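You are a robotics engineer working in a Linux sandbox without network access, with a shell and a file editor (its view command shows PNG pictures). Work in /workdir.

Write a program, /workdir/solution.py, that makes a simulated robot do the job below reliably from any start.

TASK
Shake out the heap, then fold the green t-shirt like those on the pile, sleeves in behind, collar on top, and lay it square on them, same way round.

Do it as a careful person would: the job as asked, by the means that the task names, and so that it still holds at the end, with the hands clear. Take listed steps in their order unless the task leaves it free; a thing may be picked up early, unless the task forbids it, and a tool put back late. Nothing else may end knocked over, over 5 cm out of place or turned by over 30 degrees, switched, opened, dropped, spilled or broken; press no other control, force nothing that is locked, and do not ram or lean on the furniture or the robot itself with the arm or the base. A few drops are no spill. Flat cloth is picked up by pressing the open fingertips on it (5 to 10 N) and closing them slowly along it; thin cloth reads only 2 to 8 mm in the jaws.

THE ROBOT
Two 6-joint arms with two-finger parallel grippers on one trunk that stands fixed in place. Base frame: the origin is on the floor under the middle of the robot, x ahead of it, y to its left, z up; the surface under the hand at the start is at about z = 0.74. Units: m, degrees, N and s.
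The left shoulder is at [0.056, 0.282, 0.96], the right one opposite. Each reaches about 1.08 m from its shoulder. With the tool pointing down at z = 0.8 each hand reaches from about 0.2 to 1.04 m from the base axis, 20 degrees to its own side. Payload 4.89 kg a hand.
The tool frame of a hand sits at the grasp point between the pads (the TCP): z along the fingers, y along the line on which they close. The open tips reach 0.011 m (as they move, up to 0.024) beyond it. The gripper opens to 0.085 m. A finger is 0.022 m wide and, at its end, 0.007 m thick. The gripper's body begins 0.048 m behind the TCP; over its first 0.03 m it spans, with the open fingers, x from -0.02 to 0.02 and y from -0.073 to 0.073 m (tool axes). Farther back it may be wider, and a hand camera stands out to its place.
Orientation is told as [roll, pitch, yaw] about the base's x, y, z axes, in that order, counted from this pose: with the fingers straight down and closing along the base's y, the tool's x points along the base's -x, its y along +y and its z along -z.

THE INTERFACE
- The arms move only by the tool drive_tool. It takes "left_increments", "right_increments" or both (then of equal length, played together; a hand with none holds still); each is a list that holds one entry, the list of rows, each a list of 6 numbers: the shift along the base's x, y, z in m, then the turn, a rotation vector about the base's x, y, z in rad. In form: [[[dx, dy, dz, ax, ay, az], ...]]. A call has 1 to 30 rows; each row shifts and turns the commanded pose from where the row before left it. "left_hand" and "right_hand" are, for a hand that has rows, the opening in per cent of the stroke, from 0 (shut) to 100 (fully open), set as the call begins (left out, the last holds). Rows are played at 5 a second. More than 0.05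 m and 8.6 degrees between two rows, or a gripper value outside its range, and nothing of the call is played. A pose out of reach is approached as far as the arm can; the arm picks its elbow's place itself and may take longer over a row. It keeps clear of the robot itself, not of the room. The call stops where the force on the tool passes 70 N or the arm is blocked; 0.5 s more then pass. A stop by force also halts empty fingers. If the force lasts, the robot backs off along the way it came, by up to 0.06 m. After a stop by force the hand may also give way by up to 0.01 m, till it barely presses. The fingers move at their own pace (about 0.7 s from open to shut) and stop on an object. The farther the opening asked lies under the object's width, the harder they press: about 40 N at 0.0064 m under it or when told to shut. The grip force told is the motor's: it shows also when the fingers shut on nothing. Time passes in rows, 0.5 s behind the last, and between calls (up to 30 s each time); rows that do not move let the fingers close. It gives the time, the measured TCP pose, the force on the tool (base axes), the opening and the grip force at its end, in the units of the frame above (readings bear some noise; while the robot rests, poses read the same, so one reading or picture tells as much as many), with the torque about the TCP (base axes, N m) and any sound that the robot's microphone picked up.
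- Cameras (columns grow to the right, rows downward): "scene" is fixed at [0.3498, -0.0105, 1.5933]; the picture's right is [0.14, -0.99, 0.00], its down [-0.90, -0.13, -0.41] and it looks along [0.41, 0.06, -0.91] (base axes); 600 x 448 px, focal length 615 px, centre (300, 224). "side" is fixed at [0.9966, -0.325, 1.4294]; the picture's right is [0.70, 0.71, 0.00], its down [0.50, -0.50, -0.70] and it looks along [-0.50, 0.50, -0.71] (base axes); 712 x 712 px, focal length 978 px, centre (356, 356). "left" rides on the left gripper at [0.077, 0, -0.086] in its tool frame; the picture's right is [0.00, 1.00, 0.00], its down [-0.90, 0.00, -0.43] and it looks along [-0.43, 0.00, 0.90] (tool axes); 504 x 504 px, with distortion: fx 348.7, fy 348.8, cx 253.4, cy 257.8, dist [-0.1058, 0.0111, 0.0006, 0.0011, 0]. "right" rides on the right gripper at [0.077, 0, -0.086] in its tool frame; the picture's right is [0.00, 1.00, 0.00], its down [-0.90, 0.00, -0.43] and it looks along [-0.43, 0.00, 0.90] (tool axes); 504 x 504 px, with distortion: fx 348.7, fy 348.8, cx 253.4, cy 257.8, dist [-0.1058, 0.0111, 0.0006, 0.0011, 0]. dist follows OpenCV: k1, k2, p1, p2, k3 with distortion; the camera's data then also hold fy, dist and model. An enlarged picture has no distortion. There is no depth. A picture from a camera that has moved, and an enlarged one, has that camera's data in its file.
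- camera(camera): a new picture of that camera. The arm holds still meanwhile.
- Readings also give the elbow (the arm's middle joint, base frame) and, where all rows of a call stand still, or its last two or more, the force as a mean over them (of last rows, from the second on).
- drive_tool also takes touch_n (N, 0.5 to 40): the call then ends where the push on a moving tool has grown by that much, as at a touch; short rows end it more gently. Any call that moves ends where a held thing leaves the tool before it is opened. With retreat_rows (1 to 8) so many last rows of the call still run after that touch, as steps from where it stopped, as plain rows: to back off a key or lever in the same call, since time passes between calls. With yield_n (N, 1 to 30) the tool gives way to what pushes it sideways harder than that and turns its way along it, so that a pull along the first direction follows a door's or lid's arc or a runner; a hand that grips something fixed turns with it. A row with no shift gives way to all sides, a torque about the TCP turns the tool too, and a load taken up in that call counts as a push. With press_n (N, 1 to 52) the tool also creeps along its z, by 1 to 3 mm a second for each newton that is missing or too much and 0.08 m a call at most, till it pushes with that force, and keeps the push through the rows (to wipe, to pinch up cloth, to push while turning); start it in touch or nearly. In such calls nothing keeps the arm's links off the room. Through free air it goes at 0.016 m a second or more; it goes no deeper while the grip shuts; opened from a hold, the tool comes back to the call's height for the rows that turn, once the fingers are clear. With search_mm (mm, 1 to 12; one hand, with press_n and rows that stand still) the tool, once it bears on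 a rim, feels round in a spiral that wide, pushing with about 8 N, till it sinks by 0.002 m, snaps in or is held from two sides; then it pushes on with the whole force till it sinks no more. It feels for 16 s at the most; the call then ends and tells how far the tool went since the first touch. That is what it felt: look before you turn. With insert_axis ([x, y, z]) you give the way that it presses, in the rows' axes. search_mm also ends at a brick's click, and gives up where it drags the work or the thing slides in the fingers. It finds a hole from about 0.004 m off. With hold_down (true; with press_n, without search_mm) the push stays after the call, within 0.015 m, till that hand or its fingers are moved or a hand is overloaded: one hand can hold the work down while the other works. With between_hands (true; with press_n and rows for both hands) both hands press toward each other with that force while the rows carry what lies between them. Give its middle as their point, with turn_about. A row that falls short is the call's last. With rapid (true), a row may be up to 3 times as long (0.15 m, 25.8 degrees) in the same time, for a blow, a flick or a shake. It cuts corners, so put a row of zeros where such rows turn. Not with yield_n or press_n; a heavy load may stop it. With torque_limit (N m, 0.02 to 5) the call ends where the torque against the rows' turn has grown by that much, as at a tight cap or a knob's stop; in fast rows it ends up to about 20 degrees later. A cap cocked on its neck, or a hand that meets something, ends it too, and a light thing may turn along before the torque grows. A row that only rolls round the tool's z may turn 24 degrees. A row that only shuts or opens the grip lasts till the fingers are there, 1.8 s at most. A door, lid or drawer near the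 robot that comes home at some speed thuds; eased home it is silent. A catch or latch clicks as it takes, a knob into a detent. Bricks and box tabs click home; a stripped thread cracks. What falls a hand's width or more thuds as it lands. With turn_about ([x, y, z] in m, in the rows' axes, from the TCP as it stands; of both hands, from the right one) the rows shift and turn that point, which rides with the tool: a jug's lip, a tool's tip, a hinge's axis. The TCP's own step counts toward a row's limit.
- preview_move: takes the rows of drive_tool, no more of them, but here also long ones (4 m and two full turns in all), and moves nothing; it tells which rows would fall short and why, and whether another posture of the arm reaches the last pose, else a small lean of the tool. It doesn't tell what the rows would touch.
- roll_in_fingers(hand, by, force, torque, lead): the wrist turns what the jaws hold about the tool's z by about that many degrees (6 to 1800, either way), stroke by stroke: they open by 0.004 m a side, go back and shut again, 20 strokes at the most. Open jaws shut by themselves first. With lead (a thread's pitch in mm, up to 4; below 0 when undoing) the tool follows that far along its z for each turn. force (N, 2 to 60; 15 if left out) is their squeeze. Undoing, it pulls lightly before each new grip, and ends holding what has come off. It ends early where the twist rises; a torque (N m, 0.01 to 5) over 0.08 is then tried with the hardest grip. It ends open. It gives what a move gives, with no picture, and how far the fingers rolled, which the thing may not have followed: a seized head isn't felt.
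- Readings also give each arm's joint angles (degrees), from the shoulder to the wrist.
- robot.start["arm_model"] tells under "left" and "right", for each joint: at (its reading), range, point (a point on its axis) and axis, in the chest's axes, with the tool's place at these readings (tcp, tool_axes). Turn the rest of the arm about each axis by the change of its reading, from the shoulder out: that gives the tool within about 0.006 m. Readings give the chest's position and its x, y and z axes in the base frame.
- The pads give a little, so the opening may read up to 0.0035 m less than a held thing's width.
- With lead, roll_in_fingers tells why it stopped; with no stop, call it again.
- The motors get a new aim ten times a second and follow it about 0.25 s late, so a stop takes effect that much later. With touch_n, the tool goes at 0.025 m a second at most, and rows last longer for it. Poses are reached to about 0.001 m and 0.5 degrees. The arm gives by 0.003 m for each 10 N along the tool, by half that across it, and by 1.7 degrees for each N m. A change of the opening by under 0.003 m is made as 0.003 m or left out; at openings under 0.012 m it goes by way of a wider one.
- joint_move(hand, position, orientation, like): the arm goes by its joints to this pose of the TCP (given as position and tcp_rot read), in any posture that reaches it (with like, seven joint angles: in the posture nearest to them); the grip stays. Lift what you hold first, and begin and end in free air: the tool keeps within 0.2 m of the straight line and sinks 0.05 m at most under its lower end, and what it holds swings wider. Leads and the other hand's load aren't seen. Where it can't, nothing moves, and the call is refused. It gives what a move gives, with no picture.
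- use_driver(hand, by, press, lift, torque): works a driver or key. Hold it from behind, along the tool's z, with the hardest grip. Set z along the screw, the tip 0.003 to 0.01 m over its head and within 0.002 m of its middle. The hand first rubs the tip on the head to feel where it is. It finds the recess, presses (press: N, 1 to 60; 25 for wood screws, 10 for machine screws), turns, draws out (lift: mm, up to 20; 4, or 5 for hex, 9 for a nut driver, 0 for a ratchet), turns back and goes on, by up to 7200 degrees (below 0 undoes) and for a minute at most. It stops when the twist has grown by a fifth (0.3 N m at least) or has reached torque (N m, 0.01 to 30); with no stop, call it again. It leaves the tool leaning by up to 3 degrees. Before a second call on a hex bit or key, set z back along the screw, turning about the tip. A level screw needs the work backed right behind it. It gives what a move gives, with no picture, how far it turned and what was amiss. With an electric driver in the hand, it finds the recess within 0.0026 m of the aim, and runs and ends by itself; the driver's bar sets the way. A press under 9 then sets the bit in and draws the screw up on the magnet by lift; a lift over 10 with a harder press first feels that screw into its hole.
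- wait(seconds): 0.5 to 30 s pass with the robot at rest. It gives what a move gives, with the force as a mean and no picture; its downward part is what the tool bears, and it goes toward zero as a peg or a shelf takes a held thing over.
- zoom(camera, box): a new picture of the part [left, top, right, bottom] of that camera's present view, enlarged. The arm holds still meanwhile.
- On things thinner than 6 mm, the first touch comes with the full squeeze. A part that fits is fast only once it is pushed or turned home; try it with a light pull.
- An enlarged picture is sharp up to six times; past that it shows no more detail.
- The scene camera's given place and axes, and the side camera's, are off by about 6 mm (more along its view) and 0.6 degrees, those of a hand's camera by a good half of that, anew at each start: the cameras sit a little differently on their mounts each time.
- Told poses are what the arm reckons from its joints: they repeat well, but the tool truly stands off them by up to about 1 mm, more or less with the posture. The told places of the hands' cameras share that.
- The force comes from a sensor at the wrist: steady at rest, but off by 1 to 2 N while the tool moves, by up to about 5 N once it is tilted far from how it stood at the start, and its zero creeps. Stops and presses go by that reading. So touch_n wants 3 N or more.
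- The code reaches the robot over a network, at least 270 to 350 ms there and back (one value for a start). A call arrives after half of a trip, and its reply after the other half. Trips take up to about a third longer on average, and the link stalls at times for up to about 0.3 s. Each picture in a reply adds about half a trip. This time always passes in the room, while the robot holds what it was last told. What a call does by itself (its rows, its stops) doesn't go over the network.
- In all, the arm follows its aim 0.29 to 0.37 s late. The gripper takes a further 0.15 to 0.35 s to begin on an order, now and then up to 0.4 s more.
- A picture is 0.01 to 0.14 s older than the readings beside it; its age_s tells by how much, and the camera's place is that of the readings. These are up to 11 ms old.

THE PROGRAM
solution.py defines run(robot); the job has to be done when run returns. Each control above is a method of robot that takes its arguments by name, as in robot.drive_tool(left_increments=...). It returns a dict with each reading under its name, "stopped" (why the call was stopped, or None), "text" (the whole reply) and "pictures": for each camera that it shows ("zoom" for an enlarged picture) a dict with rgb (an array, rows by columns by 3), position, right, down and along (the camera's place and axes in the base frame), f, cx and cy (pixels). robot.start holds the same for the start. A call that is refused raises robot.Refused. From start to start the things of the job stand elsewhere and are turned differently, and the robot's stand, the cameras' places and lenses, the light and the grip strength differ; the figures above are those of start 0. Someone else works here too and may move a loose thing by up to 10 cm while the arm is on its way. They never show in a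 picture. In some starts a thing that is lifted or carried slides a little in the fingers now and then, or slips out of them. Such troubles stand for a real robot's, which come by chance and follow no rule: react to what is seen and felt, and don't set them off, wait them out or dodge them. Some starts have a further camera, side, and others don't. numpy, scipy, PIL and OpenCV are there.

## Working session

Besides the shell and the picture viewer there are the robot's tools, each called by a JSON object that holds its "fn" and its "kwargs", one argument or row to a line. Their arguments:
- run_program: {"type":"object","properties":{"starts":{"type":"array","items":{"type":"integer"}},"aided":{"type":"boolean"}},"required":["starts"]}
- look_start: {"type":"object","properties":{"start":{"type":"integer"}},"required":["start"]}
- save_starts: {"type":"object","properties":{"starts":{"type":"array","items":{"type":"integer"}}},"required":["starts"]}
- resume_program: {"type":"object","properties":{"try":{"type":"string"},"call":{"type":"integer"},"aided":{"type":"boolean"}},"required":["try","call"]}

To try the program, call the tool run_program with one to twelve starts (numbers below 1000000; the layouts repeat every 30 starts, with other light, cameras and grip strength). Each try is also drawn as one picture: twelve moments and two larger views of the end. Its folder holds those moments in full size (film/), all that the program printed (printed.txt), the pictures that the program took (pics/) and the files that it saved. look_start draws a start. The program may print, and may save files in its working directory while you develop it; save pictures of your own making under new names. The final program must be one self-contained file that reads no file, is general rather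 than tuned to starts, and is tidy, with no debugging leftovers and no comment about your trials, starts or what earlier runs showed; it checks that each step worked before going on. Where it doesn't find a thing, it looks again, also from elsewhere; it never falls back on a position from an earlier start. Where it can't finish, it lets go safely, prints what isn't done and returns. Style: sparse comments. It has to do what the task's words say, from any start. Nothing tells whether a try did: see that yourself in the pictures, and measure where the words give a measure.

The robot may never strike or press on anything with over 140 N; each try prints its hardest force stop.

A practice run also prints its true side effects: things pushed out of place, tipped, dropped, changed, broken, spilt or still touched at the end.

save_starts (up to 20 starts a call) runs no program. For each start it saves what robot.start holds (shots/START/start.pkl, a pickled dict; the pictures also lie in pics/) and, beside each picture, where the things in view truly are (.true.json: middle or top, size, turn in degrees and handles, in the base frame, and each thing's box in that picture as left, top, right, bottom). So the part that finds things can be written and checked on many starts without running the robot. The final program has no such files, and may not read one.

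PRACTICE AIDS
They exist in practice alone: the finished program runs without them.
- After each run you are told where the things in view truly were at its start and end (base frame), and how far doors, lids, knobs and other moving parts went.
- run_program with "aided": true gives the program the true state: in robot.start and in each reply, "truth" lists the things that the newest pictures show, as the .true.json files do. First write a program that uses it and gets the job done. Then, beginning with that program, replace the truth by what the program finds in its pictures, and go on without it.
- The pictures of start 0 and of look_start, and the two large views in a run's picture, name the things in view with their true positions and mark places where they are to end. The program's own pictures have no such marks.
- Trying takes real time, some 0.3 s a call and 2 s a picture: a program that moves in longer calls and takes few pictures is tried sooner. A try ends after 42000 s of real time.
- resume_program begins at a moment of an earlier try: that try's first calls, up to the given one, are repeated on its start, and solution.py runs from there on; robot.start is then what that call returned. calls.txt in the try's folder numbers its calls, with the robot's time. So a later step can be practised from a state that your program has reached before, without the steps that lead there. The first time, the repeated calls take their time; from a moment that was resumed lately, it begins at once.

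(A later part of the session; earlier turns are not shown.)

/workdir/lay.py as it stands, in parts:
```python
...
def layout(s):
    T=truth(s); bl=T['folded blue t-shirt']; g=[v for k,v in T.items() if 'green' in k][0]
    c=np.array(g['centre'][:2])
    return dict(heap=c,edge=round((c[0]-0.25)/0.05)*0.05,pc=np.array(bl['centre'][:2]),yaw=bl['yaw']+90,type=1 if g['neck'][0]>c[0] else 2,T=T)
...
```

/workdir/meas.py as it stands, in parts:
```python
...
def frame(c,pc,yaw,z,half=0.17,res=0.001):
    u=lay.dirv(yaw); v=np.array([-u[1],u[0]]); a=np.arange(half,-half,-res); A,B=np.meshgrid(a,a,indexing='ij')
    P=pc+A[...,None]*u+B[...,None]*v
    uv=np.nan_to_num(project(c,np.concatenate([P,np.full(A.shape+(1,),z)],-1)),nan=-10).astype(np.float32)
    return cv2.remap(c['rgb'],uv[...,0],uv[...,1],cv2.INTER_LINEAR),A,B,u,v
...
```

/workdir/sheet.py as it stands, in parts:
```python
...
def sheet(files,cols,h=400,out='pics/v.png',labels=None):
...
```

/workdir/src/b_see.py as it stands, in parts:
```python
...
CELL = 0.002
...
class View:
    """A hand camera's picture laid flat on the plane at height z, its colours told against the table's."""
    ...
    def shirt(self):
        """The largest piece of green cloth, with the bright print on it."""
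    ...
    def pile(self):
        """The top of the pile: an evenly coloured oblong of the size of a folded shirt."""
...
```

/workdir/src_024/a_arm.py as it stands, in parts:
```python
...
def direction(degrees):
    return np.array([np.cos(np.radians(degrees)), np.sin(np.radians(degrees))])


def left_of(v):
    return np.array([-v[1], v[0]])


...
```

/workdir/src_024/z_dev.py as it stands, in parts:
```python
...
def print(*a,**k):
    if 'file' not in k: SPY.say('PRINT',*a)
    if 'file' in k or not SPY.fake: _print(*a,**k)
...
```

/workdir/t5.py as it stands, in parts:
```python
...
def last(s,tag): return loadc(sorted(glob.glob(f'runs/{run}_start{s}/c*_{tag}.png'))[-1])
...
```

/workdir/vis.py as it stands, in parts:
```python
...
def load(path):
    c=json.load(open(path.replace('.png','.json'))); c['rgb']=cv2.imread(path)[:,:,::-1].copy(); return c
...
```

View /workdir/pics/v.png

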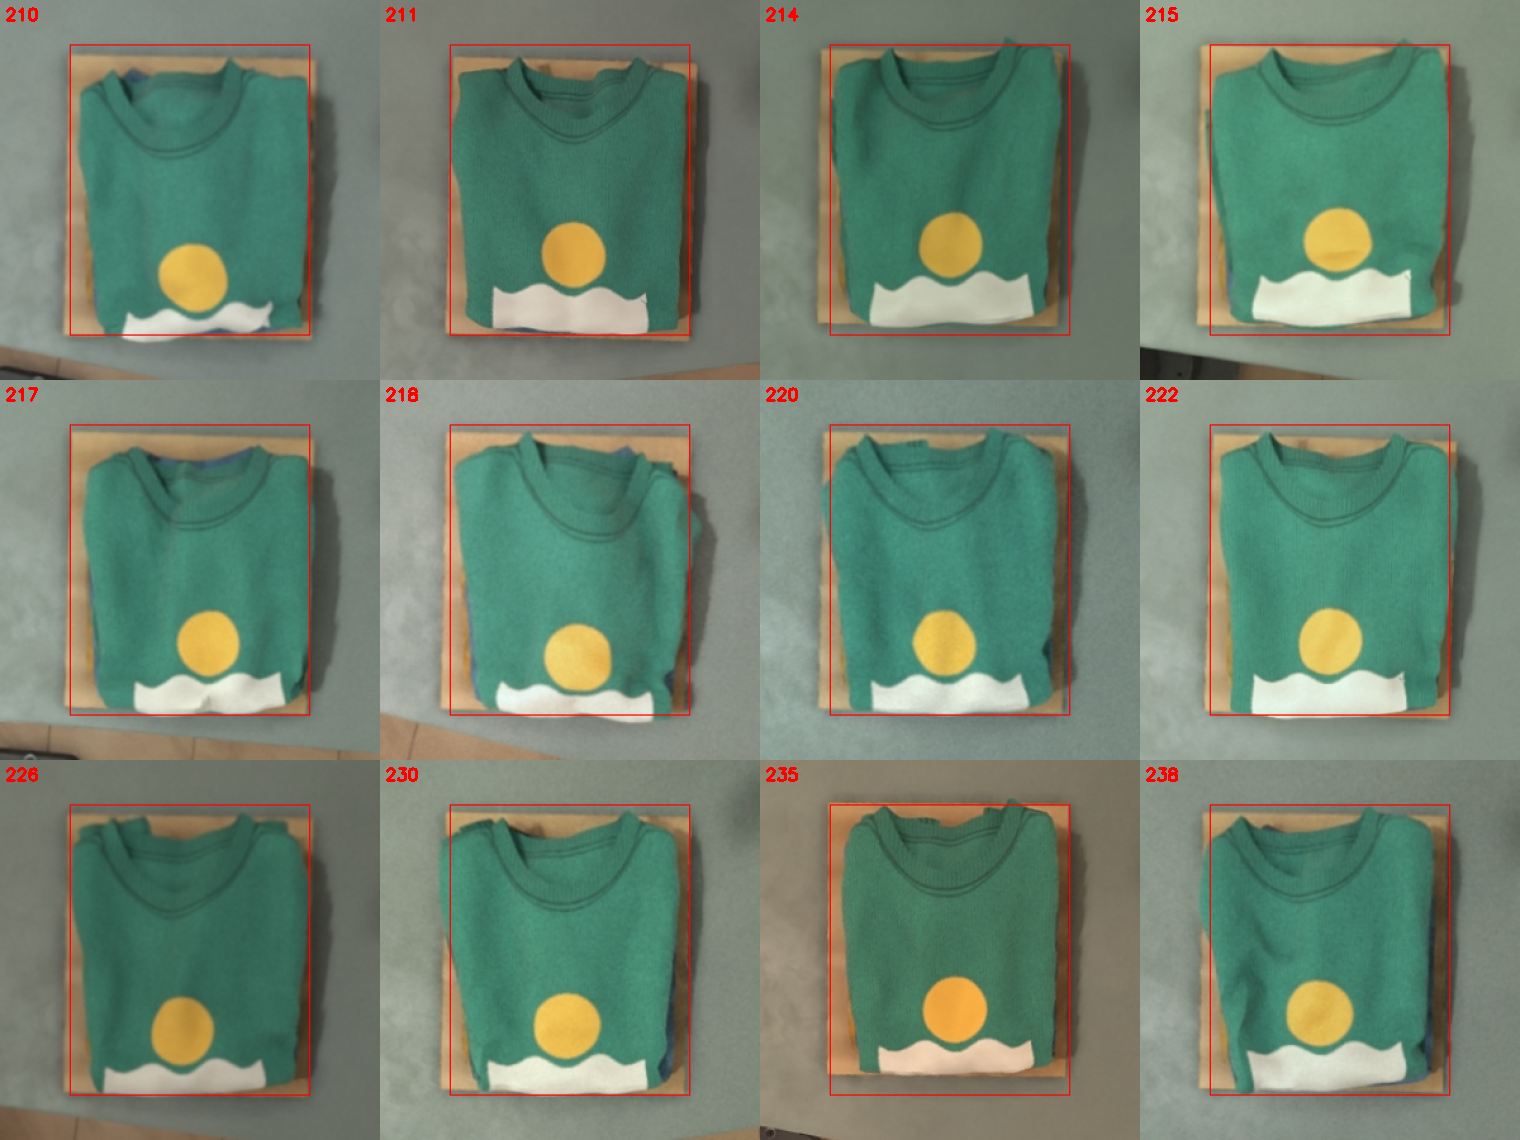

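```bash
cd /workdir && sed -n 1,25p meas.py | cut -c1-220; python3 - <<'E'
import json,glob,pickle,numpy as np,cv2,lay
from vis import load
from meas import frame,green
from sheet import sheet
exec(open('src/a_arm.py').read()+open('src/b_see.py').read()+open('src/c_job.py').read())
f=glob.glob('shots/7/pics/*scene*.true.json') or glob.glob('shots/7/*scene*.true.json'); print([ (t['name'],t.get('size')) for t in (lambda j:j if isinstance(j,list) else j.get('things',j))(json.load(open(f[0])))])
ims,lab=[],[]
for no in (217,235,210):
    L=lay.layout(no%30); fs=sorted(glob.glob(f'runs/024_start{no}/pics/*_right.png'),key=lambda f:int(f.rsplit('/',1)[1].split('_')[0]))
    u=direction(L['yaw']); ax=np.array([u,left_of(u)]).T
    for f in fs:
        c=load(f); p=View(c,0.783).pile()
        if p is not None and p.whole and np.linalg.norm(p.centre-L['pc'])<0.03 and c['position'][2]<1.26: q=(p.points-L['pc'])@ax; last=(f,np.ptp(q,axis=0)+CELL,q.min(0),q.max(0),c); 
        g=View(c,0.808).shirt()
        if g is not None and g.whole and np.linalg.norm(g.centre-L['pc'])<0.03: q=(g.points-L['pc'])@ax; print(no,'green',f[-13:],(1e3*(np.ptp(q,axis=0)+CELL)).round(),(1e3*q.min(0)).round(),(1e3*q.max(0)).round())
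    print(no,'blue ',last[0][-13:],*[(1e3*x).round() for x in last[1:4]])
    ims+=[frame(last[4],L['pc'],L['yaw'],0.783)[0][20:-20,20:-20,::-1].copy(),frame(load(fs[-1]),L['pc'],L['yaw'],0.808)[0][20:-20,20:-20,::-1].copy()]; lab+=['%d pile'%no,'%d end'%no]
for im in ims: cv2.rectangle(im,(int(150-94.5),int(150-114.5)),(int(150+94.5),int(150+114.5)),(0,0,255),1)
sheet(ims[:4],2,520,labels=lab[:4])
E
```

```text
"""meas.py RUN : end states in the true pile's frame"""
import sys,glob,cv2,pickle,numpy as np
from vis import *
from sheet import sheet
import lay
from scipy import ndimage as ndi
def frame(c,pc,yaw,z,half=0.17,res=0.001):
    u=lay.dirv(yaw); v=np.array([-u[1],u[0]]); a=np.arange(half,-half,-res); A,B=np.meshgrid(a,a,indexing='ij')
    P=pc+A[...,None]*u+B[...,None]*v
    uv=np.nan_to_num(project(c,np.concatenate([P,np.full(A.shape+(1,),z)],-1)),nan=-10).astype(np.float32)
    return cv2.remap(c['rgb'],uv[...,0],uv[...,1],cv2.INTER_LINEAR),A,B,u,v
def green(im):
    l=np.log(cv2.GaussianBlur(im.astype(np.float32),(0,0),1)+4); ch=l[...,1:2]-l[...,::2]
    g=(abs(ch-[0.05,0.08]).max(-1)<0.13)&(im[...,1]>60); ch=ch-np.median(ch[g],0)
    m=ndi.binary_opening((ch[...,0]>0.27)&(ch[...,1]>-0.07),iterations=2); lab,n=ndi.label(m); k=1+np.argmax(np.bincount(lab.ravel())[1:])
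    return lab==k
def one(f,z=0.808):
    c=loadc(f); no=int(f.split('_start')[1].split('/')[0]); T={t['name']:t for t in c.get('truth') or []}
    if 'folded blue t-shirt' in T: b=T['folded blue t-shirt']; pc,yaw=np.array(b['centre'][:2]),b['yaw']+90
    else: L=lay.layout(no%30); pc,yaw=L['pc'],L['yaw']
    im,A,B,u,v=frame(c,pc,yaw,z); m=green(im); a,b=A[m],B[m]
    w=lambda lo,hi:(B[m&(A>lo)&(A<hi)].max(),B[m&(A>lo)&(A<hi)].min())
    s='%3d far %+.0f near %+.0f left %+.0f right %+.0f | L %.0f W %.0f | widths %s'%(no,1e3*(a.max()-.1145),1e3*(-a.min()-.1145),1e3*(b.max()-.0945),1e3*(-b.min()-.0945),1e3*np.ptp(a),1e3*np.ptp(b),
        ' '.join('%.0f'%(1e3*np.subtract(*w(k-.005,k+.005))) for k in (.06,.02,-.03,-.09)))
    im=im[:,:,::-1].copy(); px=lambda a,b:(int((0.17-b)*1000),int((0.17-a)*1000))
[('green t-shirt', None), ('folded blue t-shirt', [0.189, 0.229, 0.021]), ('folded yellow t-shirt', [0.189, 0.229, 0.021]), ('linen board', [0.22, 0.25, 0.008])]
217 green 093_right.png [206. 201.] [-108. -106.] [95. 94.]
217 green 099_right.png [206. 183.] [-108.  -97.] [96. 84.]
217 blue  075_right.png [218. 180.] [-109.  -91.] [107.  87.]
235 green 093_right.png [216. 183.] [-96. -85.] [118.  96.]
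235 green 099_right.png [215. 170.] [-95. -84.] [118.  84.]
235 blue  076_right.png [217. 179.] [-105.  -79.] [110.  98.]
210 green 115_right.png [221. 202.] [-116. -100.] [103. 101.]
210 green 121_right.png [216. 184.] [-114.  -95.] [100.  87.]
210 blue  097_right.png [223. 184.] [-112.  -97.] [110.  85.]
```

View /workdir/pics/v.png

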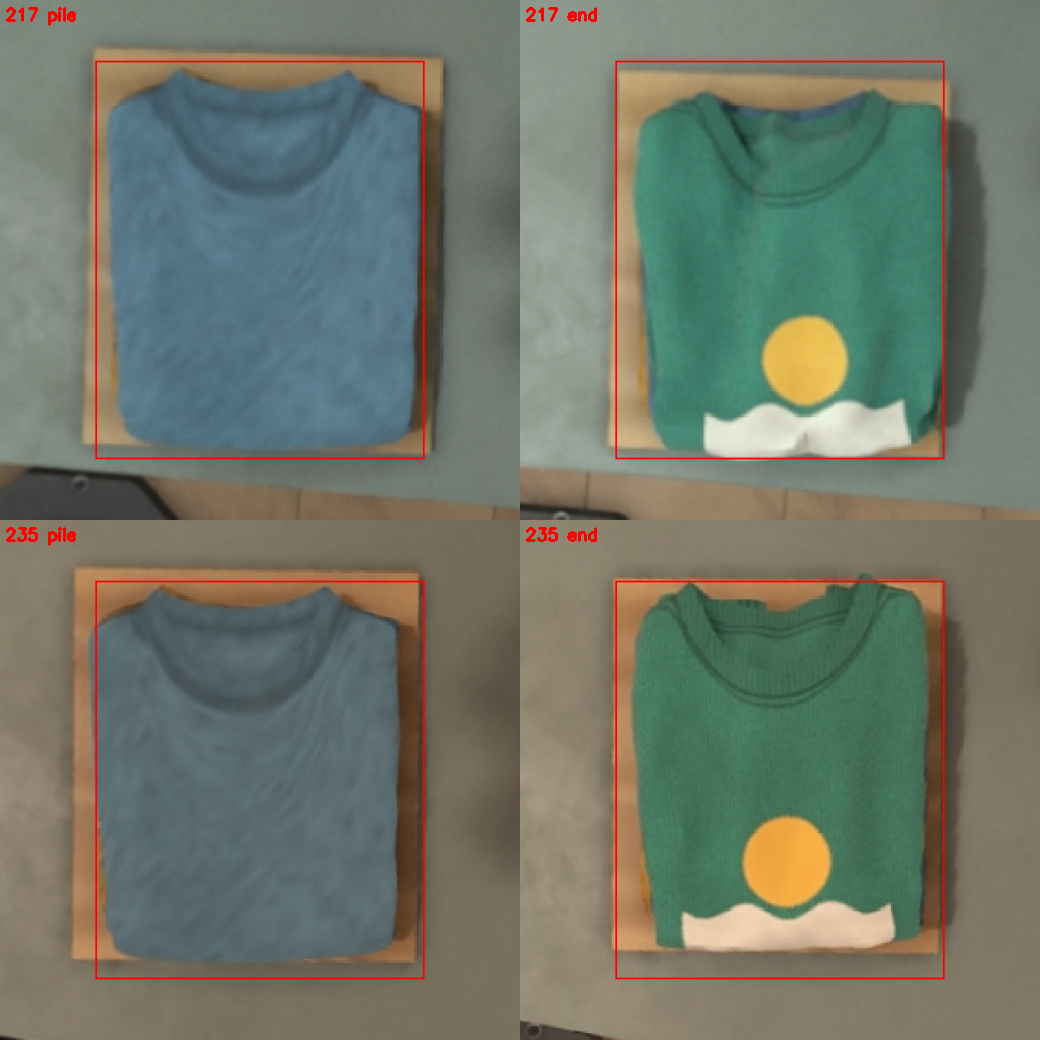

